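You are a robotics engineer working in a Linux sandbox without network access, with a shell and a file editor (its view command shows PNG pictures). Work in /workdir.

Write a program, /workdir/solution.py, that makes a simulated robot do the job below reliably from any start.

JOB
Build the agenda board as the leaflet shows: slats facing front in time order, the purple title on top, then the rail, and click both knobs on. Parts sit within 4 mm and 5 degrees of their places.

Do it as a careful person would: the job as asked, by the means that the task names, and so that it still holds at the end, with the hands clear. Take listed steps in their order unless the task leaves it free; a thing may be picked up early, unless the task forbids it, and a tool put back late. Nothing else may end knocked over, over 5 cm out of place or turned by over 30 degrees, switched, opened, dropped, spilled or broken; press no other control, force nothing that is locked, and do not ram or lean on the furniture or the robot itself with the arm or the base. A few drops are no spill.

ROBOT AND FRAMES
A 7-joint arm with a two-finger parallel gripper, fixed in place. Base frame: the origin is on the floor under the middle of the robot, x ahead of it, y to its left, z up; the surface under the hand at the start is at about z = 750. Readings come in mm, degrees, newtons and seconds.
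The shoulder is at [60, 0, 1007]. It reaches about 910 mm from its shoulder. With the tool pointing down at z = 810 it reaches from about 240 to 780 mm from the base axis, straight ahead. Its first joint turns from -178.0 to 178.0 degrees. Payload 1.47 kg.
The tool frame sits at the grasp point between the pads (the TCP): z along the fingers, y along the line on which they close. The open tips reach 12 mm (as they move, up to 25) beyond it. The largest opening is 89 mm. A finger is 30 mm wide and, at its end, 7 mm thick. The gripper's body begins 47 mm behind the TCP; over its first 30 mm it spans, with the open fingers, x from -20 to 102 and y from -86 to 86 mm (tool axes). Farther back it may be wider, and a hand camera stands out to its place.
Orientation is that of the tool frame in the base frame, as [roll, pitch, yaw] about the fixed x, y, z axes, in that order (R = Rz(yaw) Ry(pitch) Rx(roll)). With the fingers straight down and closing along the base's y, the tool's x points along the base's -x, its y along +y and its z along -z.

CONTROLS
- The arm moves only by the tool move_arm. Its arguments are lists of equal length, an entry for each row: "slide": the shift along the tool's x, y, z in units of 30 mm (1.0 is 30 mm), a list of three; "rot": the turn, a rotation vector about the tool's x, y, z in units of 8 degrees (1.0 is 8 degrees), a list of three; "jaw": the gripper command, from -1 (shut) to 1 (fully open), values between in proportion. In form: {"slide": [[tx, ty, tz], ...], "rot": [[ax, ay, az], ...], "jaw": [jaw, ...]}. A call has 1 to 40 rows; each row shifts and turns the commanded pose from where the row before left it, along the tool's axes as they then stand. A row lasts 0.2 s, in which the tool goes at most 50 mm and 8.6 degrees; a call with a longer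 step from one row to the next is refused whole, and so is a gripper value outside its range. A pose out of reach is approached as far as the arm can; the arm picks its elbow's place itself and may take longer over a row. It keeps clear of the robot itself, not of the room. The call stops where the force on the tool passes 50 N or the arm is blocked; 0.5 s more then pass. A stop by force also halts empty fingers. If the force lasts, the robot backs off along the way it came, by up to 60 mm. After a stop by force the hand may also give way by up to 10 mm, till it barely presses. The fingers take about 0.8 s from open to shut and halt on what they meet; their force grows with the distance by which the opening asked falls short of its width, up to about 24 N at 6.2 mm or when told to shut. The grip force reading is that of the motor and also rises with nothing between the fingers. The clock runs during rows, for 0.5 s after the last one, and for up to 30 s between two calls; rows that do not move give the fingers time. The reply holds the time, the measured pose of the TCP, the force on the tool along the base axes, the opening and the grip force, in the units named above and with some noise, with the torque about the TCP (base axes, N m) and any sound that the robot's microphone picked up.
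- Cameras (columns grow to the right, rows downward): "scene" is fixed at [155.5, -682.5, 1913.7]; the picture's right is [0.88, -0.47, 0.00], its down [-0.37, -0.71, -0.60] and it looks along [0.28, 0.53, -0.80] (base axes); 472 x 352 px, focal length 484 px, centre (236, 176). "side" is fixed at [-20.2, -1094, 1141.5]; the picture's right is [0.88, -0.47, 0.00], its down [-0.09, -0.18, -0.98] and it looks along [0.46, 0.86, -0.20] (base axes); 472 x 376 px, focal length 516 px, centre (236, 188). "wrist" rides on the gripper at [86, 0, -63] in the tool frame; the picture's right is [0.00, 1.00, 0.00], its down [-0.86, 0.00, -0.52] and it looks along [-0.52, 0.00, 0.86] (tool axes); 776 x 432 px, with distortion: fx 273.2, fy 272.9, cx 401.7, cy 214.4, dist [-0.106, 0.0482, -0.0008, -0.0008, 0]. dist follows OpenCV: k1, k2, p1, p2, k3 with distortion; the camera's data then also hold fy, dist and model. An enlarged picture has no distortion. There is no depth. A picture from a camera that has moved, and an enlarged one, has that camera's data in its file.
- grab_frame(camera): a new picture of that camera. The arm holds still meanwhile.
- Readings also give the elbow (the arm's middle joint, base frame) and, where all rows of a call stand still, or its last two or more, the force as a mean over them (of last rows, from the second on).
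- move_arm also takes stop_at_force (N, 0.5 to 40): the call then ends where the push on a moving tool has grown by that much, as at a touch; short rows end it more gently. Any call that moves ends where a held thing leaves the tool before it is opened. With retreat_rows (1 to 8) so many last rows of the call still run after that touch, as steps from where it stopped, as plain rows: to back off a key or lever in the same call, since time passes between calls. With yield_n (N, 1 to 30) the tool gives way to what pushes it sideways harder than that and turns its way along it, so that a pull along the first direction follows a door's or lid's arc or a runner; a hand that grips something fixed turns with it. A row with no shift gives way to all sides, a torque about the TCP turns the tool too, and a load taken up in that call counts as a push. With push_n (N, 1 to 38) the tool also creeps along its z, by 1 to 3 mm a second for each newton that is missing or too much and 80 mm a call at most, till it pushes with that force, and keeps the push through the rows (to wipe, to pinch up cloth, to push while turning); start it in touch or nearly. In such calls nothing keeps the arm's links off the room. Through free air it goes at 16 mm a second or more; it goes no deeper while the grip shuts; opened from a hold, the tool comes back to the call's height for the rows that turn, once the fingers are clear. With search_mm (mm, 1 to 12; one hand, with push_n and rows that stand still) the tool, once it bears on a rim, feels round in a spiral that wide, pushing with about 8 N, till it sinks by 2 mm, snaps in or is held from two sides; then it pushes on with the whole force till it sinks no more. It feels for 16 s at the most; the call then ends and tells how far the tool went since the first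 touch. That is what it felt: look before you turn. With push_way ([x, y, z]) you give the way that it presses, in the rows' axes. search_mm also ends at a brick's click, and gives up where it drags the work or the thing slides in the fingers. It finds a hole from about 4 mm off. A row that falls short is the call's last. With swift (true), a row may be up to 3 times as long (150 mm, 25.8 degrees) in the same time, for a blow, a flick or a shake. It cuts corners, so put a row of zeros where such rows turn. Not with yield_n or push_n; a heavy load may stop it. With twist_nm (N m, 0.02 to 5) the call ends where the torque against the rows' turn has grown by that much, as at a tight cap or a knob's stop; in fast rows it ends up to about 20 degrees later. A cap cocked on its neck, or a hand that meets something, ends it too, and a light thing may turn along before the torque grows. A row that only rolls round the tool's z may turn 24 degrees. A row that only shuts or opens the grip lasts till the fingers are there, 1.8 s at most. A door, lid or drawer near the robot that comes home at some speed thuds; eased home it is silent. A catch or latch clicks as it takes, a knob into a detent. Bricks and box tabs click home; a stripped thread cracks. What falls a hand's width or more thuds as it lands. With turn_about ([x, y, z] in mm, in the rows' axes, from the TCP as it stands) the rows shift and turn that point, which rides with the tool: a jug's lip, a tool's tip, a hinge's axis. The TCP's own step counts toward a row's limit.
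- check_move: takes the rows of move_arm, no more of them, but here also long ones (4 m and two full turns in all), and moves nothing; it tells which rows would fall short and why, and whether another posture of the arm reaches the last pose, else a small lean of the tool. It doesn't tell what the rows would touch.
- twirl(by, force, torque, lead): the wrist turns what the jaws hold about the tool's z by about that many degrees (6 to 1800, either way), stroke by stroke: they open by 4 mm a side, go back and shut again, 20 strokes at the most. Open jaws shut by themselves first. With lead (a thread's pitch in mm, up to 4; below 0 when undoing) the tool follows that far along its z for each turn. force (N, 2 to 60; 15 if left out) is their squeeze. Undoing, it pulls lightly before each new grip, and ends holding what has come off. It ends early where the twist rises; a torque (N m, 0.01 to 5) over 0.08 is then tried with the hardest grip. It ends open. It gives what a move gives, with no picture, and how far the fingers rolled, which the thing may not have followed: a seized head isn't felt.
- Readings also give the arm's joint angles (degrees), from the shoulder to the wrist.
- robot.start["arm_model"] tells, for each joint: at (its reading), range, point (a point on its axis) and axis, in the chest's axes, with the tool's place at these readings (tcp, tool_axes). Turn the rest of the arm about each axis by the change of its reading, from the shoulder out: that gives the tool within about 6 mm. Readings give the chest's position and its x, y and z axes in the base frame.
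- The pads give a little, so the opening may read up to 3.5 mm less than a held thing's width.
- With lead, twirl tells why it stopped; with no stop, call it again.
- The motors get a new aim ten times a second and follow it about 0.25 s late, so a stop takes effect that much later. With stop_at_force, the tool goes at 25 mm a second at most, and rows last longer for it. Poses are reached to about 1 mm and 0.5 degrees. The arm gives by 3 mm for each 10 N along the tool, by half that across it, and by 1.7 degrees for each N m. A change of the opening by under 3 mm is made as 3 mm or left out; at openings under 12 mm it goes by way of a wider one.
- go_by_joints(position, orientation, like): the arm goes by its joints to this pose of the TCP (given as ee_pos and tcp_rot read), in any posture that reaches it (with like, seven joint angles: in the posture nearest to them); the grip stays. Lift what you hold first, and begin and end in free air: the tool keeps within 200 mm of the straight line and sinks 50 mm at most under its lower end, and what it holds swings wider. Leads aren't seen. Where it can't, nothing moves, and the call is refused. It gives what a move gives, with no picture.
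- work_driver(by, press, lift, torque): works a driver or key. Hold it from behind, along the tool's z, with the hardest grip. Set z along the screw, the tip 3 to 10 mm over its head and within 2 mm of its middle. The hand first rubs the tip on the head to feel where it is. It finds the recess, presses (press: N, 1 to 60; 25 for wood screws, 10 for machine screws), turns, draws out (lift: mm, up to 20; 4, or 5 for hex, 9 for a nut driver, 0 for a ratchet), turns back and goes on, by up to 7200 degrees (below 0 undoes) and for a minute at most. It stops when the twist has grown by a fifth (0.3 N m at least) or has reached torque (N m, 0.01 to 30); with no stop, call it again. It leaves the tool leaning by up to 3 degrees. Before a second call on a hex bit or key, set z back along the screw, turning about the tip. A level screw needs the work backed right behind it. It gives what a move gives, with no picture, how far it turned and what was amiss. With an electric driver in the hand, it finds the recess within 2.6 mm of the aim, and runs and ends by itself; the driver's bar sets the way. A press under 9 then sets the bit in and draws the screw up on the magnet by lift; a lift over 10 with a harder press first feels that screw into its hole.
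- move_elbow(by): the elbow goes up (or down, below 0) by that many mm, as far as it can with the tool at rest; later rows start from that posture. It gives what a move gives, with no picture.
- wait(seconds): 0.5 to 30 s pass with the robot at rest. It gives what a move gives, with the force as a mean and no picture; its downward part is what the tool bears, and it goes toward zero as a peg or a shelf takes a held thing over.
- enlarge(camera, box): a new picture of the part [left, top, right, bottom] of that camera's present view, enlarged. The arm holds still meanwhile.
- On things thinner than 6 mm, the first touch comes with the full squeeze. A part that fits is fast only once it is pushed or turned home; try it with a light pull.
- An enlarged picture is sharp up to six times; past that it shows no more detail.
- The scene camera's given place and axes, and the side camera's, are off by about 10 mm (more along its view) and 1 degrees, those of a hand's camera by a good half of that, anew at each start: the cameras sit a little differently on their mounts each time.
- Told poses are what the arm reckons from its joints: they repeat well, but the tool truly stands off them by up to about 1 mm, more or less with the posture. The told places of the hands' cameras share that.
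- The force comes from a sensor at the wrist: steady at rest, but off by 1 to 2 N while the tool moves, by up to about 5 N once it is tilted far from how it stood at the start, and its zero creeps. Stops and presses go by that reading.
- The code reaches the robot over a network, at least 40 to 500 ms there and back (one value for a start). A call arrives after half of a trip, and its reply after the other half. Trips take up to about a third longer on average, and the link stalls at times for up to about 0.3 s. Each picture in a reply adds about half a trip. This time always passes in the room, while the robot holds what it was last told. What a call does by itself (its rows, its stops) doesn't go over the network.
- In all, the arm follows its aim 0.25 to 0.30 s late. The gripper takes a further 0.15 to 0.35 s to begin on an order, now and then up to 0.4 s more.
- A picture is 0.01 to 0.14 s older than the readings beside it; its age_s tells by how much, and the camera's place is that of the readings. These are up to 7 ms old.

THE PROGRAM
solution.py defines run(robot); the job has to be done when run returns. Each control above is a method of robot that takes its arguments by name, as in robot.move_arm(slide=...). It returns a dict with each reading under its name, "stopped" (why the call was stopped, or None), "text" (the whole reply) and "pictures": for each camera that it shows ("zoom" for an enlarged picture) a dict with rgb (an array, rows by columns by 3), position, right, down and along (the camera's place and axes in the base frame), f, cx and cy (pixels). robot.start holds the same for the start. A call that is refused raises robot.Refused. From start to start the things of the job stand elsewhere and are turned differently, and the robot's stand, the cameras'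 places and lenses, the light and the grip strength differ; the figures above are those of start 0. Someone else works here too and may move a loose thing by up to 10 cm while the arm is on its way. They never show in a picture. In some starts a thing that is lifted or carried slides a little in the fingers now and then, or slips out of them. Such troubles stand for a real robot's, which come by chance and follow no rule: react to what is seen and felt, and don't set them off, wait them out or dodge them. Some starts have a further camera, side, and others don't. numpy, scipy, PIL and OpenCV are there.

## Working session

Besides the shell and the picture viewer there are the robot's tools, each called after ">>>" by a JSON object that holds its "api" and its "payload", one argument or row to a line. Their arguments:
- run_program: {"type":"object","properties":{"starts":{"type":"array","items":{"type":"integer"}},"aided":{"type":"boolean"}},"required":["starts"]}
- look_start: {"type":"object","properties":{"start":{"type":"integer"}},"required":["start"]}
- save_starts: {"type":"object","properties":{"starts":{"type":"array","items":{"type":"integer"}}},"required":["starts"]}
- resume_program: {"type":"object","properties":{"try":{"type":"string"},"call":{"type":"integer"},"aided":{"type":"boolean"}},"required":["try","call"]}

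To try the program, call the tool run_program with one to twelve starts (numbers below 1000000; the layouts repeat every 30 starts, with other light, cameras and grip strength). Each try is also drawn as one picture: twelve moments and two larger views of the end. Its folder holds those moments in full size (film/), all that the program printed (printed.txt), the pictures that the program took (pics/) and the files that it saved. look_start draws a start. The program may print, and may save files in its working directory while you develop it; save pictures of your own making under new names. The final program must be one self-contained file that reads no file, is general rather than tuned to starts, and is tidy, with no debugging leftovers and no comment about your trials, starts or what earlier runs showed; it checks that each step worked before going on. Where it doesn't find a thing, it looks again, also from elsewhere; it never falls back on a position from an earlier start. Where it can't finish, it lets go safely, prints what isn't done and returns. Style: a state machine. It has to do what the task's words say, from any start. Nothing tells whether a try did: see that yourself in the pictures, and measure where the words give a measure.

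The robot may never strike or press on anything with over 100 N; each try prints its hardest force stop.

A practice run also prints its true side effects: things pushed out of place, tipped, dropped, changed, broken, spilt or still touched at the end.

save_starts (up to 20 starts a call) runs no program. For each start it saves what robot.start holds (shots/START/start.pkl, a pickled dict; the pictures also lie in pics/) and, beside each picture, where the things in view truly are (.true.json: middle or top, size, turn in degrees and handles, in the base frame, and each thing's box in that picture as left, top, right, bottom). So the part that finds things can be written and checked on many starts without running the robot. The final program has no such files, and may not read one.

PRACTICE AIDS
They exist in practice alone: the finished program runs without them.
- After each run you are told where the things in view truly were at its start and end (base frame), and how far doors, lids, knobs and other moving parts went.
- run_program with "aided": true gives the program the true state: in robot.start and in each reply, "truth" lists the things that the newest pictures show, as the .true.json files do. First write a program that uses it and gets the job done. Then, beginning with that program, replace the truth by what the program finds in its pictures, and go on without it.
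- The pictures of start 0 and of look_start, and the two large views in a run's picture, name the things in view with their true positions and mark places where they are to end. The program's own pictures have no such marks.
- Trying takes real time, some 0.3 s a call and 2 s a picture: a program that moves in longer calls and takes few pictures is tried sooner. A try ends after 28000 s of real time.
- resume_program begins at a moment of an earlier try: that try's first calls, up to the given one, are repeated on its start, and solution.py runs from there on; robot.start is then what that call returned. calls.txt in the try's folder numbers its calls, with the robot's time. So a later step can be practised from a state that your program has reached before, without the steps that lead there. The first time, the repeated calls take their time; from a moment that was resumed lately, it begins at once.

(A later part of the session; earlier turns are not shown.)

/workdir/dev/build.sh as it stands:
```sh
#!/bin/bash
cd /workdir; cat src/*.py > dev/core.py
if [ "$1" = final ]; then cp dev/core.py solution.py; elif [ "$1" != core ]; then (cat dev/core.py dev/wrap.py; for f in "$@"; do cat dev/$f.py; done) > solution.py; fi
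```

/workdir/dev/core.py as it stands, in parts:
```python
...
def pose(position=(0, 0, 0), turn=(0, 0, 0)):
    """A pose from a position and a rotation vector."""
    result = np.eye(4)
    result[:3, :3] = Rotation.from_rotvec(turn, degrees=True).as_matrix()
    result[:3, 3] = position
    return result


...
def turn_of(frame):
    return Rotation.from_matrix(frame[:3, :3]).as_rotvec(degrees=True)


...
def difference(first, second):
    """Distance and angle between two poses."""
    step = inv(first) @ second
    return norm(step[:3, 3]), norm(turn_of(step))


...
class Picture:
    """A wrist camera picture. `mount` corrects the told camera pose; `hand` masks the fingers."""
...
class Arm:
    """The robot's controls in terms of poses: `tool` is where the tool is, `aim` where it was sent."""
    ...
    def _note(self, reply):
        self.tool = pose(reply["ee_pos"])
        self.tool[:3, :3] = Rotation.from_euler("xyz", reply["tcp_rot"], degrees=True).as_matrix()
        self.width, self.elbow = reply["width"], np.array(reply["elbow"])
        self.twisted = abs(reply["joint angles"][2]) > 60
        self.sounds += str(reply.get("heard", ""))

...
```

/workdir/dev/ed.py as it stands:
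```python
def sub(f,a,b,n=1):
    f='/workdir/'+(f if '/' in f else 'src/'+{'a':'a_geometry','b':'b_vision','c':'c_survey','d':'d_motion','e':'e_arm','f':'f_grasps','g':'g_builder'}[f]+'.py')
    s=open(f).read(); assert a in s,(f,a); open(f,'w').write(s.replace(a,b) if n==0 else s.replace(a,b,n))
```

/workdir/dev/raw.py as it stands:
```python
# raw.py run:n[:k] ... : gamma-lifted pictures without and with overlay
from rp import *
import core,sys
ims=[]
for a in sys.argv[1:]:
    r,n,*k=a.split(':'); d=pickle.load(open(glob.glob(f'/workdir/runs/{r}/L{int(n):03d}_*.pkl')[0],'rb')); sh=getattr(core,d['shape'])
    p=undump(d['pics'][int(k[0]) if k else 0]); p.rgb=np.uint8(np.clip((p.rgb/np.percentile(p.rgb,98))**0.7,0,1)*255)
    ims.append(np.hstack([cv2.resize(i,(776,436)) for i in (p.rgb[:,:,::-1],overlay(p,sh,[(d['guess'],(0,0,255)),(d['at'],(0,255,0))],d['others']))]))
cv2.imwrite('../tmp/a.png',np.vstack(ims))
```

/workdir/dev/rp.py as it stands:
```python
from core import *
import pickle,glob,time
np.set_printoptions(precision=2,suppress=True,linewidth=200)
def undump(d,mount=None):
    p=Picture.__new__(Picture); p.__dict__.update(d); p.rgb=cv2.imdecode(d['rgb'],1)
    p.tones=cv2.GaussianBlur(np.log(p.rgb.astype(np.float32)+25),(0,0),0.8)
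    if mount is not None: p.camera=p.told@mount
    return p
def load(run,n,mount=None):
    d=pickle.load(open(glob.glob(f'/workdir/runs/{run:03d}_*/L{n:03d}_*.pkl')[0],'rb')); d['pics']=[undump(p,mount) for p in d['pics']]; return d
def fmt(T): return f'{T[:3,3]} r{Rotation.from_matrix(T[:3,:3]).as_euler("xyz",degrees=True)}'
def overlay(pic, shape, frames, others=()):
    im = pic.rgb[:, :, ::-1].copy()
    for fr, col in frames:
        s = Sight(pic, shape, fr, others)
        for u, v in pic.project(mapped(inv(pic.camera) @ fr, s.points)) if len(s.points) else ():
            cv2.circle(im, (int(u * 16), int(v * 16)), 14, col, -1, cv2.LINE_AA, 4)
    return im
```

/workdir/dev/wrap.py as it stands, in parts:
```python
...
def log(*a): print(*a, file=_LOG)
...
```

```bash
cd /workdir/dev && f=../runs/019_start100/log.txt; sed -n "882,917p" $f | sed -E 's/ j\[[^]]*\] e\[[^]]*\]//; s/  +/ /g' | cut -c1-130; n=$(sed -n "882,917p" $f | grep -oE "L[0-9]+_KNOB sup [0-9.]+" | sort -k3 -n | tail -1 | sed -E 's/L0*([0-9]+).*/\1/'); python3 raw.py 019_start100:$n:0 019_start100:$n:1; grep -i "knob" ../runs/016_*/log.txt | grep -i truth | awk '{print $1,$5,$6,$7,$8,$9}' | cut -c9- | grep -v "763.0) .* 0.0" | head -40
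```

```text
== FIND knob call 402 real 923
 route [array([ 667., 168., 1060.])] 0.0s
 #403 811.8 move3 [667.1, 167.6, 1058.9] [179.9, -8.9, 15.1] F[-0.7, -0.6, -0.2] w88.8 
 #404 enlarge [369, 102, 498, 193] (436, 776, 3) f1265.2
 route [array([ 634., 38., 1047.])] 0.0s
 #405 813.6 move4 [632.7, 37.8, 1047.1] [-179.8, -18.9, 3.7] F[-1.0, -0.6, -0.2] w88.8 
 #406 enlarge [272, 98, 401, 195] (436, 776, 3) f1176.7
 L172_KNOB sup 0.69 d [ 2.6 12.25 -0.44] r [0. 0. 0.] at [696.6 134.25 749.56] r[0. 0. 0.] 0.4s
 L173_KNOB sup 0.69 d [-0.03 -0.06 -0.51] r [0. 0. 0.] at [696.56 134.18 749.05] r[0. 0. 0.] 0.3s
 L174_KNOB sup 0.51 d [-0.12 10.07 -0. ] r [0. 0. 9.53] at [681.06 129.91 762.5 ] r[-9.53 90. 0. ] 0.6s
 L175_KNOB sup 0.60 d [-0.49 0.07 -0.39] r [0. 0. 0.78] at [680.6 129.73 762.1 ] r[-10.31 90. 0. ] 0.3s
 L176_KNOB sup 0.63 d [ 4.33 8.72 -0.01] r [ 0. 0. -17.12] at [680.71 128.81 762.49] r[-12.88 90. 0. ] 0.6s
 L177_KNOB sup 0.61 d [ 0.06 0.36 -0.44] r [ 0. -0. -2.51] at [680.58 129.73 762.05] r[-10.37 90. 0. ] 0.5s
 L178_KNOB sup 0.65 d [14.25 4.9 -0.79] r [ 0. 0. 17.] at [693.96 124.13 761.71] r[-77. 90. 0.] 0.5s
 L179_KNOB sup 0.64 d [ 0.22 -0.02 -0.84] r [ 0. -0. -0.18] at [693.99 124.35 760.87] r[-76.82 90. 0. ] 0.4s
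 L180_KNOB sup 0.54 d [14.77 -2.18 -0. ] r [ 0. 0. -8.92] at [694.16 123.92 762.5 ] r[-81.08 90. 0. ] 0.5s
 L181_KNOB sup 0.54 d [-0.07 -0.03 0.23] r [ 0. 0. -0.12] at [694.16 123.85 762.72] r[-80.96 90. 0. ] 0.3s
 L182_KNOB sup 0.33 d [10.67 -9.61 -0.44] r [ 0. 0. -14.73] at [700.41 123.51 762.06] r[-105.27 90. 0. ] 0.5s
 L183_KNOB sup 0.65 d [-0.25 0.45 -0.62] r [ 0. 0. -5.49] at [698.83 122.87 761.43] r[-99.78 90. 0. ] 0.3s
 L184_KNOB sup 0.37 d [ 5.88 -9.75 0.05] r [ 0. 0. 13.36] at [706.24 129.66 762.55] r[-163.36 90. 0. ] 0.4s
 L185_KNOB sup 0.56 d [ 0.35 -2.23 -0. ] r [ 0. -0. 4.78] at [706.81 132.95 762.55] r[-168.14 90. 0. ] 0.2s
 L186_KNOB sup 0.63 d [-0.24 -9.88 -0.04] r [ 0. 0. -2.67] at [707.23 131.28 762.46] r[-177.33 90. 0. ] 0.5s
 L187_KNOB sup 0.76 d [ 2.42 0.04 -0.01] r [0. 0. 1.27] at [704.82 131.64 762.45] r[-178.59 90. 0. ] 0.3s
 L188_KNOB sup 0.52 d [ -4.52 -10.51 -0. ] r [-0. -0. -2.14] at [704.15 139.43 762.5 ] r[152.14 90. 0. ] 0.5s
 L189_KNOB sup 0.60 d [ 0.31 -0.07 0.11] r [0. 0. 2.64] at [703.56 139.87 762.6 ] r[149.5 90. 0. ] 0.4s
 L190_KNOB sup 0.65 d [-9.14 -8.69 -0.03] r [-0. 0. -8.78] at [699.19 144.39 762.47] r[128.78 90. 0. ] 1.0s
 L191_KNOB sup 0.75 d [ 0.01 -0.06 -0.05] r [-0. 0. -1.41] at [699.38 144.22 762.41] r[130.2 90. 0. ] 0.5s
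 L192_KNOB sup 0.62 d [-12.96 2.01 -0.29] r [ 0. 0. -9.56] at [698.17 147.78 762.21] r[99.56 90. 0. ] 0.7s
 L193_KNOB sup 0.62 d [-0.02 -0.01 -0.1 ] r [-0. 0. -0.34] at [698.24 147.78 762.1 ] r[99.9 90. 0. ] 0.3s
 L194_KNOB sup 0.66 d [-10.6 6.45 -0.56] r [0. 0. 9.5] at [686.02 144.44 761.94] r[50.5 90. 0. ] 0.6s
 L195_KNOB sup 0.70 d [0.18 0.08 0.16] r [ 0. 0. -1.39] at [686.43 144.54 762.1 ] r[51.89 90. 0. ] 0.3s
 L196_KNOB sup 0.71 d [-5.75 11.1 0.48] r [ -0. -0. -13.58] at [685.15 143.45 762.98] r[43.58 90. 0. ] 0.8s
 L197_KNOB sup 0.71 d [ 0.07 -0.14 0.71] r [ 0. -0. -0.75] at [685.22 143.42 763.69] r[44.33 90. 0. ] 0.3s
== PLAN knob call 406 real 940
 #407 grab_frame (432, 776, 3) f273.2
!! TROUBLE PLAN the knob or its place is out of reach
016_start1/log.txt: (593.0, -48.0, 763.0) 88.0 0
016_start1/log.txt: (777.0, -173.0, 763.0) 104.0 0
016_start10/log.txt: (725.0, -221.0, 763.0) 114.0 0
016_start10/log.txt: (642.0, -305.0, 763.0) 113.0 0
016_start10/log.txt: (642.0, -304.0, 763.0) 113.0 0
016_start10/log.txt: (642.0, -304.0, 808.0) 113.0 0
016_start10/log.txt: (644.0, -123.0, 763.0) 129.0 0
016_start10/log.txt: (725.0, -220.0, 763.0) 114.0 0
016_start10/log.txt: (725.0, -220.0, 808.0) 114.0 0
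016_start10/log.txt: (394.0, -16.0, 776.0) 172.0 180
016_start10/log.txt: (423.0, -16.0, 762.0) 65.0 80
016_start23/log.txt: (621.0, -215.0, 763.0) 104.0 0
016_start23/log.txt: (580.0, -266.0, 763.0) 171.0 0
016_start23/log.txt: (620.0, -216.0, 763.0) 104.0 0
016_start23/log.txt: (620.0, -215.0, 807.0) 104.0 0
016_start23/log.txt: (616.0, -216.0, 763.0) 101.0 0
016_start23/log.txt: (581.0, -267.0, 808.0) 171.0 0
016_start23/log.txt: (581.0, -266.0, 808.0) 171.0 0
016_start23/log.txt: (157.0, 229.0, 721.0) 91.0 104
016_start23/log.txt: (-88.0, 239.0, 15.0) -167.0 153
016_start23/log.txt: (-91.0, 240.0, 14.0) -169.0 166
016_start23/log.txt: (-94.0, 242.0, 13.0) -170.0 180
016_start4/log.txt: (762.0, -184.0, 763.0) 96.0 0
016_start4/log.txt: (768.0, -293.0, 763.0) 69.0 0
016_start4/log.txt: (767.0, -293.0, 763.0) 69.0 0
016_start4/log.txt: (767.0, -293.0, 808.0) 69.0 0
016_start4/log.txt: (500.0, -159.0, 765.0) 96.0 145
016_start4/log.txt: (499.0, -158.0, 765.0) 100.0 143
016_start4/log.txt: (762.0, -185.0, 763.0) 96.0 0
016_start4/log.txt: (762.0, -185.0, 808.0) 96.0 0
016_start4/log.txt: (647.0, -155.0, 762.0) -25.0 83
016_start4/log.txt: (644.0, -154.0, 762.0) -24.0 80
```

View /workdir/tmp/a.png

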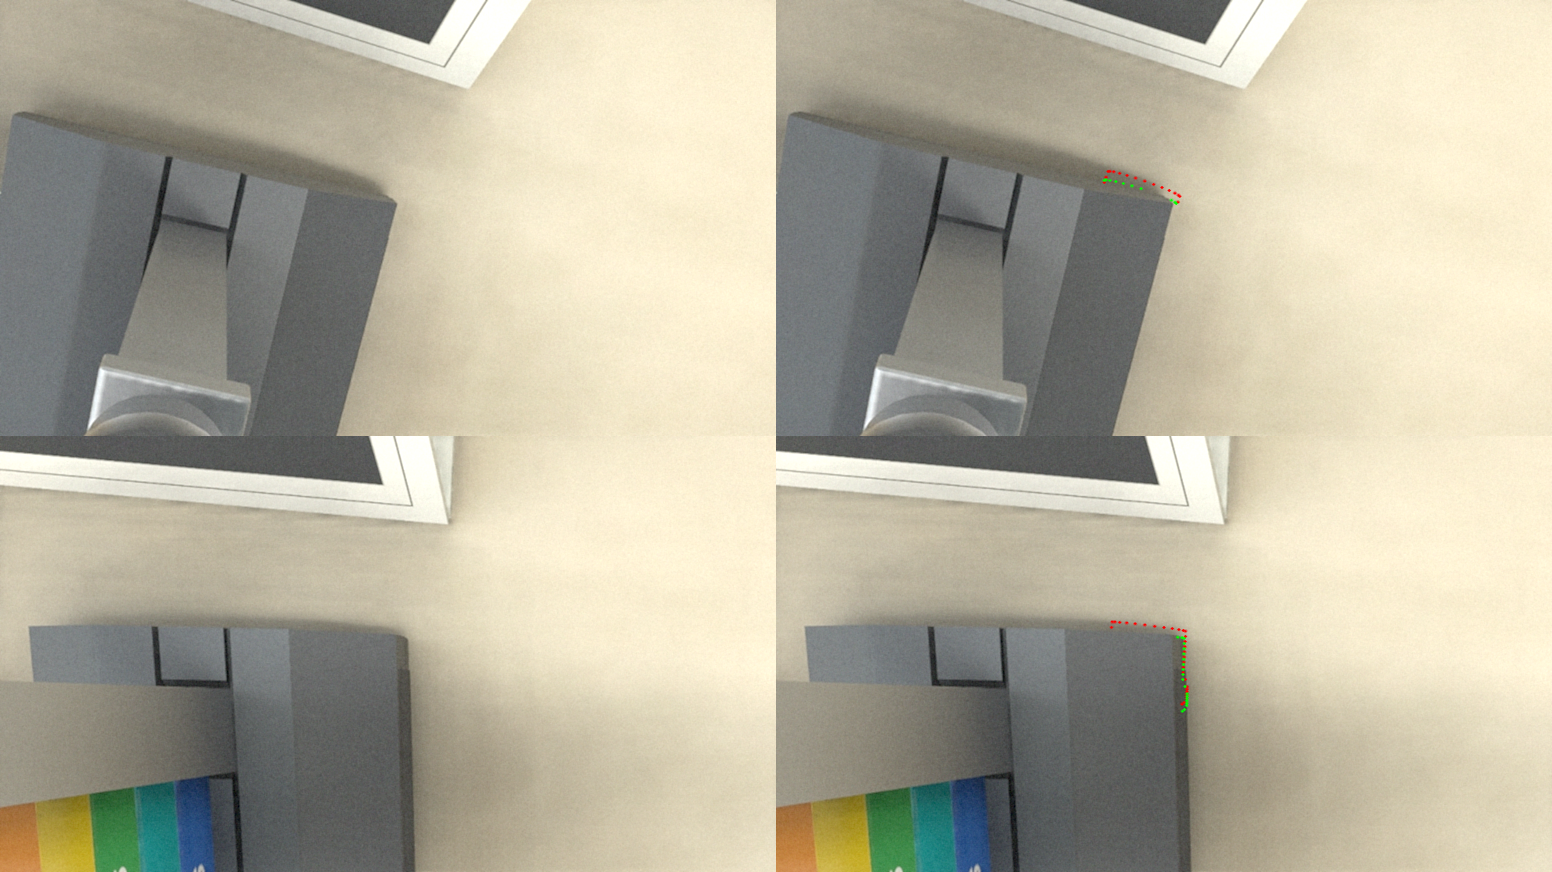

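```bash
cd /workdir/dev && cat > /tmp/e3.py <<'EOF'
from ed import sub
sub('e','''        self.sounds = ""
        self._note(robot.start)
''','''        self.sounds = ""
        self.bias = np.eye(4)                          # the steady error of the pose readings
        self._note(robot.start)
''')
sub('e','''        self.lens = inv(self.tool) @ self.wide_angle.told
''','''        self.lens = inv(self.tool) @ self.wide_angle.told
        self.pairs = [(self.reading, self.wide_angle.told)]
''')
sub('e','''        self.tool = pose(reply["ee_pos"])
        self.tool[:3, :3] = Rotation.from_euler("xyz", reply["tcp_rot"], degrees=True).as_matrix()
''','''        self.reading = np.eye(4)
        self.reading[:3, :3] = Rotation.from_euler("xyz", reply["tcp_rot"], degrees=True).as_matrix()
        self.tool = pose(reply["ee_pos"]) @ self.bias @ self.reading
        self.reading[:3, 3] = reply["ee_pos"]
''')
sub('e','''    def _picture(self, data, margin=0.0):
        picture = Picture(data, self.mount)
''','''    def _reconcile(self):
        """Fits the camera's place on the tool and the bias of the readings to all the pairs of a
        reading and a camera pose so far, so that both tell the same place of the tool."""
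        errors = [inv(reading) @ camera @ inv(self.lens) for reading, camera in self.pairs]
        terms = [np.c_[np.eye(3), reading[:3, :3].T] for reading, _ in self.pairs]
        values = [np.c_[error[:3, 3], turn_of(error)] for error in errors]
        fit = np.linalg.lstsq(np.vstack([*terms, 0.4 * np.eye(6)[3:]]),
                              np.vstack([*values, np.zeros((3, 2))]), rcond=None)[0]
        self.lens, self.bias = pose(*fit[:3].T) @ self.lens, pose(*fit[3:].T)

    def _picture(self, data, margin=0.0):
        picture = Picture(data, self.mount)
        if difference(self.tool @ self.lens, picture.told)[0] < 2.5:
            self.pairs.append((self.reading, picture.told))
            self._reconcile()
''')
EOF
PYTHONPATH=. python3 /tmp/e3.py; ./build.sh core; cat > t24.py <<'EOF'
from rp import *
import re,sys
for d in sorted(glob.glob(f'/workdir/runs/{sys.argv[1]}')):
    txt=open(d+'/log.txt').read().split('\n'); last=None; a=Arm.__new__(Arm); a.pairs=[]; a.lens=pose((86,0,-63),(-24.4,-24.4,87.57)); res=[]; out=[]
    for l in txt:
        m=re.match(r'\s+#\d+ \S+ move\d+ \S* (\[.*?\]) (\[.*?\])',l)
        if m: last=pose(eval(m[1])); last[:3,:3]=Rotation.from_euler('xyz',eval(m[2]),degrees=True).as_matrix()
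        m=re.match(r'\s+(L\d+_\w+) sup',l)
        if m and last is not None:
            p=pickle.load(open(f'{d}/{m[1]}.pkl','rb'))['pics'][0]
            if norm(p['told'][:3,3]-last[:3,3])<112:
                a.pairs.append((last,p['told'])); a._reconcile()
                R=last.copy(); R[:3,3]=0; e=inv(pose(last[:3,3])@a.bias@R@a.lens)@p['told']; res.append(np.r_[e[:3,3],turn_of(e)])
                if len(res) in (5,): out.append(np.r_[a.bias[:3,3],turn_of(a.bias)])
            last=None
    print(d.split('/')[-1],*out,np.r_[a.bias[:3,3],turn_of(a.bias)],np.std(res,0))
EOF
python3 t24.py '019*'
```

```text
019_start100 [ 0.43 -0.13  0.2   0.05 -0.02  0.03] [ 0.38 -0.16 -0.27  0.   -0.01  0.08] [0.21 0.2  0.3  0.05 0.03 0.05]
019_start101 [-0.24  0.55  0.15  0.12  0.03 -0.01] [-0.26  0.67  0.23  0.13  0.02  0.05] [0.32 0.28 0.32 0.05 0.05 0.1 ]
019_start102 [-0.16 -0.47  0.06  0.08  0.01 -0.06] [-0.16 -0.45  0.05  0.09  0.01  0.  ] [0.22 0.19 0.27 0.04 0.04 0.04]
019_start103 [-0.08 -0.35  1.23  0.01  0.06  0.18] [-0.45 -0.37  0.3  -0.02  0.01  0.02] [0.29 0.27 0.38 0.05 0.05 0.08]
019_start62 [-0.22 -0.49  0.32  0.03  0.12  0.04] [-0.26 -0.57  0.27  0.04  0.07  0.01] [0.32 0.26 0.37 0.04 0.04 0.05]
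019_start64 [ 0.53 -0.24 -0.33 -0.01  0.05  0.09] [ 0.54 -0.31 -0.12  0.03 -0.01  0.  ] [0.25 0.23 0.34 0.04 0.04 0.04]
019_start65 [-0.13  0.51  0.11 -0.03  0.08  0.12] [-0.12  0.49 -0.04  0.01  0.04  0.01] [0.26 0.25 0.3  0.05 0.04 0.05]
019_start68 [ 0.28 -0.38  0.09 -0.01 -0.03 -0.09] [ 0.19 -0.52  0.05 -0.01 -0.03  0.  ] [0.3  0.23 0.27 0.07 0.05 0.05]
```

```bash
cd /workdir; ls; wc -l src/*.py; cat src/a_geometry.py
```

```text
dev
pics
runs
shots
solution.py
src
start0
tmp
  281 src/a_geometry.py
  272 src/b_vision.py
  117 src/c_survey.py
  165 src/d_motion.py
  148 src/e_arm.py
  149 src/f_grasps.py
  760 src/g_builder.py
 1892 total
"""Builds the agenda board: two posts, seven slats, the top rail and two knobs.

Everything is found with the wrist camera: roughly by colour and outline in a plan view of
the table, then exactly by fitting the part's edges in an enlarged picture. A state machine
takes each part through FIND, PICK, CARRY, INSERT and CHECK, and goes back to FIND when a
step did not work. Lengths are mm, angles degrees, poses 4x4 matrices in the base frame.
"""
import contextlib
import enum
import functools
import itertools
from dataclasses import dataclass, replace

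import cv2
import numpy as np
from numpy.linalg import inv, norm
from scipy.ndimage import map_coordinates
from scipy.optimize import least_squares
from scipy.spatial import ConvexHull
from scipy.spatial.transform import Rotation

TABLE = 750.0
UP = np.array([0.0, 0.0, 1.0])
UPRIGHT = np.eye(4)
NOTHING = np.zeros((0, 4, 4))


# ------------------------------------------------------------------------------ geometry

def pose(position=(0, 0, 0), turn=(0, 0, 0)):
    """A pose from a position and a rotation vector."""
    result = np.eye(4)
    result[:3, :3] = Rotation.from_rotvec(turn, degrees=True).as_matrix()
    result[:3, 3] = position
    return result


def level(x=0.0, y=0.0, z=0.0, yaw=0.0):
    return pose((x, y, z), (0, 0, yaw))


def pitched(angle):
    return pose(turn=(0, angle, 0))


def rolled(angle):
    return pose(turn=(angle, 0, 0))


def nudge(change):
    """A pose from six numbers: three shifts and three turns."""
    return pose(change[:3], change[3:6])


def raised(frame, height):
    return level(z=height) @ frame


def mapped(frame, points):
    return np.asarray(points, float) @ frame[:3, :3].T + frame[:3, 3]


def turn_of(frame):
    return Rotation.from_matrix(frame[:3, :3]).as_rotvec(degrees=True)


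def bearing(vector):
    return np.degrees(np.arctan2(vector[1], vector[0]))


def toward(angle):
    return np.array([np.cos(np.radians(angle)), np.sin(np.radians(angle)), 0.0])


def wrapped(angle):
    return (angle + 180.0) % 360.0 - 180.0


def mean_level(frames):
    """The level pose on the table in the middle of those given."""
    mean = np.mean(frames, axis=0)
    return level(*mean[:2, 3], TABLE, bearing(mean[:3, 0]))


def difference(first, second):
    """Distance and angle between two poses."""
    step = inv(first) @ second
    return norm(step[:3, 3]), norm(turn_of(step))


def unit(vectors):
    return vectors / (norm(vectors, axis=-1, keepdims=True) + 1e-12)


def across(vectors, axes):
    """Unit vectors along the part of `vectors` that is square to the unit vectors `axes`."""
    return unit(vectors - (vectors * axes).sum(axis=-1, keepdims=True) * axes)


def box(x, y, z):
    """A box, as the matrix that maps the cube from -1 to 1 onto these three ranges."""
    ranges = np.array([x, y, z], float)
    result = np.diag([*np.ptp(ranges, axis=1) / 2, 1.0])
    result[:3, 3] = ranges.mean(axis=1)
    return result


def grown(boxes, margin):
    boxes = np.array(boxes)
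    boxes[:, :3, :3] *= 1 + margin / norm(boxes[:, :3, :3], axis=1, keepdims=True)
    return boxes


def gaps(moving, fixed, ample=25.0):
    """For each row of moving boxes, its least gap to the fixed ones; `ample` at the most."""
    extents = (np.abs(moving[..., None, :3, :3]).sum(axis=-1) + np.abs(fixed[:, :3, :3]).sum(axis=-1))
    near = (np.abs(moving[..., None, :3, 3] - fixed[:, :3, 3]) < extents + ample).all(axis=-1)
    rows, columns, partners = np.nonzero(near)
    first, second = moving[rows, columns, :3], fixed[partners, :3]
    edges = np.concatenate([first[..., :3], second[..., :3]], axis=-1)
    sides = unit(edges.transpose(0, 2, 1))
    crossed = np.cross(sides[:, :3, None], sides[:, None, 3:]).reshape(-1, 9, 3)
    axes = unit(np.concatenate([sides, crossed + 1e-6 * sides[:, :1]], axis=1))
    apart = np.abs(axes @ (first - second)[..., 3:])[..., 0] - np.abs(axes @ edges).sum(axis=-1)
    least = np.full(len(moving), ample)
    np.minimum.at(least, rows, apart.max(axis=1, initial=-np.inf))
    return least


def headroom(boxes, fixed, least):
    """The smallest rise, from `least` on, that takes the boxes clear of the fixed ones."""
    rises = least + np.arange(0.0, 200.0, 10.0)
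    return rises[(gaps(np.array([raised(boxes, rise) for rise in rises]), fixed) > 5).argmax()]


def behind(boxes, eye, points):
    """Which points are in or behind one of the boxes, as seen from the eye."""
    hidden = np.zeros(len(points), bool)
    for back in map(inv, boxes):
        start, rays = mapped(back, eye)[:, None], back[:3, :3] @ (points - eye).T + 1e-12
        low, high = (-1 - start) / rays, (1 - start) / rays
        enters = np.maximum(np.minimum(low, high).max(axis=0), 0)
        hidden |= enters < np.minimum(np.maximum(low, high).min(axis=0), 1)
    return hidden


def box_corners(x, y, z):
    return np.array(list(itertools.product(x, y, z)), float)


def lathe_corners(profile, x=0.0, facets=24):
    return np.array([radius * toward(angle) + (x, 0, z) for radius, z in profile
                     for angle in np.arange(facets) * 360.0 / facets])


class Solid:
    """A convex body: its face planes and its edges, each with the normals on both sides."""

    def __init__(self, corners):
        hull = ConvexHull(corners)
        self.corners = corners
        self.planes = np.unique(hull.equations.round(6), axis=0)
        normals = hull.equations[:, :3]
        self.edges = [(*corners[np.delete(hull.simplices[face], k)], normals[face], normals[other])
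                      for face, others in enumerate(hull.neighbors)
                      for k, other in enumerate(others)
                      if other > face and normals[face] @ normals[other] < 0.9999]

    def heights(self, points):
        return points @ self.planes[:, :3].T + self.planes[:, 3]

    def hides(self, eye, points):
        """Which points lie behind the body, as seen from the eye."""
        near, far = self.heights(eye) + 0.1, self.heights(points) + 0.1
        crossing = near / np.where(near == far, 1e-9, near - far)
        enters = np.where((near > 0) & (far <= 0), crossing, 0.0).max(axis=1)
        leaves = np.where((near <= 0) & (far > 0), crossing, 1.0).min(axis=1)
        return (enters < leaves) & ~((near > 0) & (far > 0)).any(axis=1)


class Shape:
    """Convex bodies joined to one part, with sample points along the edges that may show."""

    def __init__(self, bodies, lines=(), spacing=4.0, creases=True):
        self.solids = [Solid(corners) for corners in bodies]
        self.corners = np.vstack(bodies)
        self.low, self.high = self.corners.min(axis=0), self.corners.max(axis=0)
        self.middle = (self.low + self.high) / 2
        self.boxes = np.array([box(*zip(body.min(axis=0), body.max(axis=0))) for body in bodies])
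        self.creases = creases
        groups = [self._sample(lines, spacing)] if lines else []
        for solid in self.solids:
            samples = self._sample(solid.edges, spacing)
            for other in self.solids:
                if other is not solid:
                    samples = samples[other.heights(samples[:, 0]).max(axis=1) > 0.05]
            groups.append(samples)
        self.points, self.tangents, self.left, self.right = np.vstack(groups).transpose(1, 0, 2)

    @staticmethod
    def _sample(edges, spacing):
        samples = []
        for start, end, left, right in edges:
            length = norm(end - start)
            count = max(1, int(length / spacing), min(8, int(length / 0.8)) if length > 4 else 0)
            for share in (np.arange(count) + 1) / (count + 1):
                samples.append([start + share * (end - start), (end - start) / length, left, right])
        return np.array(samples)

    def showing(self, eye):
        """Which samples lie on the outline or on a clearly seen crease."""
        rays = eye - self.points
        rays /= norm(rays, axis=1, keepdims=True)
        left, right = (rays * self.left).sum(axis=1), (rays * self.right).sum(axis=1)
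        shown = (left > 0) != (right > 0)
        if self.creases:
            sharp = (self.left * self.right).sum(axis=1) < 0.5
            shown |= sharp & (np.minimum(left, right) > 0.15)
        for solid in self.solids:
            shown[shown] &= ~solid.hides(eye, self.points[shown])
        return shown

    def stance(self, attitude):
        """The pose in which the shape lies on the ground in that attitude, over the origin."""
        x, y, _ = mapped(attitude, self.middle)
        return level(-x, -y, -mapped(attitude, self.corners)[:, 2].min()) @ attitude

    def centre(self, at):
        """The level pose in the middle of the shape at `at`, x along its longest level extent."""
        extents = at[:2, :3] * (self.high - self.low)
        return level(*mapped(at, self.middle), bearing(extents[:, norm(extents, axis=0).argmax()]))

    def heights(self, at):
        """The lowest and the highest level of the shape at `at`."""
        levels = mapped(at, self.corners)[:, 2]
        return levels.min(), levels.max()


# ------------------------------------------------------------------------------- the kit
# Each part has its origin in the middle of its underside, x along it and its front at -y.

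PLINTH_HEIGHT = 36.0
SOCKET_X, SOCKET_FLOOR = 106.0, 7.5
POST_HEIGHT, PIN_HEIGHT, PIN_X = 198.0, 18.0, -4.0
POST_TOP = SOCKET_FLOOR + POST_HEIGHT
HOLE_X = SOCKET_X - PIN_X
POST_SEATS = [level(SOCKET_X, 0, SOCKET_FLOOR, 180), level(-SOCKET_X, 0, SOCKET_FLOOR, 0)]
SLAT_HEIGHT, RAIL_HEIGHT, KNOB_HEIGHT = 24.0, 8.0, 26.0
BLOCK_SOCKET_X, HOLDER_FLOOR, SLOT_DEPTH, REST_HEIGHT = 30.0, 6.0, 9.0, 14.0

# The slats from the bottom up, as the leaflet shows them, with the range of their hues when
# the table's colour is taken for white.
SLAT_HUES = {"blue": (212, 234), "teal": (172, 208), "green": (85, 170), "yellow": (42, 72),
             "orange": (15, 39), "red": (-20, 13), "purple": (236, 285)}


def groove_lip(side):
    section = [(2.9, 0), (9, 0), (9, POST_HEIGHT), (5.9, POST_HEIGHT), (2.9, POST_HEIGHT - 6)]
    return np.array([(x, side * y, z) for x in (5, 12) for y, z in section], float)


def hole_rim(x, radius, z):
    ring = lathe_corners([(radius, z)], x)
    return [(start, end, UP, -UP) for start, end in zip(ring, np.roll(ring, 1, axis=0))]


PLINTH = Shape([np.vstack([box_corners((-135, 135), (-55, 55), (2.7, 20)),
                           box_corners((-135, 135), (-28, 28), (PLINTH_HEIGHT,))])], creases=False)
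POST = Shape([box_corners((-12, 5), (-9, 9), (0, POST_HEIGHT)), groove_lip(1), groove_lip(-1),
              lathe_corners([(4, POST_HEIGHT), (4, POST_HEIGHT + 13),
                             (2, POST_HEIGHT + PIN_HEIGHT)], PIN_X, 12)], spacing=5.0)
SLAT = Shape([box_corners((-100, 100), (-2.5, 2.5), (0, SLAT_HEIGHT))])
RAIL = Shape([box_corners((-124, 124), (-11, 11), (0, RAIL_HEIGHT))],
             hole_rim(HOLE_X, 5.2, RAIL_HEIGHT) + hole_rim(-HOLE_X, 5.2, RAIL_HEIGHT))
KNOB = Shape([lathe_corners([(11, 0), (11, 14)]),
              lathe_corners([(11, 13), (12.5, 16), (12.5, 21), (7, KNOB_HEIGHT)])], creases=False)

FLAT_SLATS = [SLAT.stance(rolled(angle)) for angle in (90, -90)]
UPENDED_SLAT = SLAT.stance(rolled(180))
LYING_POSTS = [POST.stance(pitched(90) @ level(yaw=angle)) for angle in (0, 90, 180, 270)]
LYING_KNOB = KNOB.stance(pitched(90))
```

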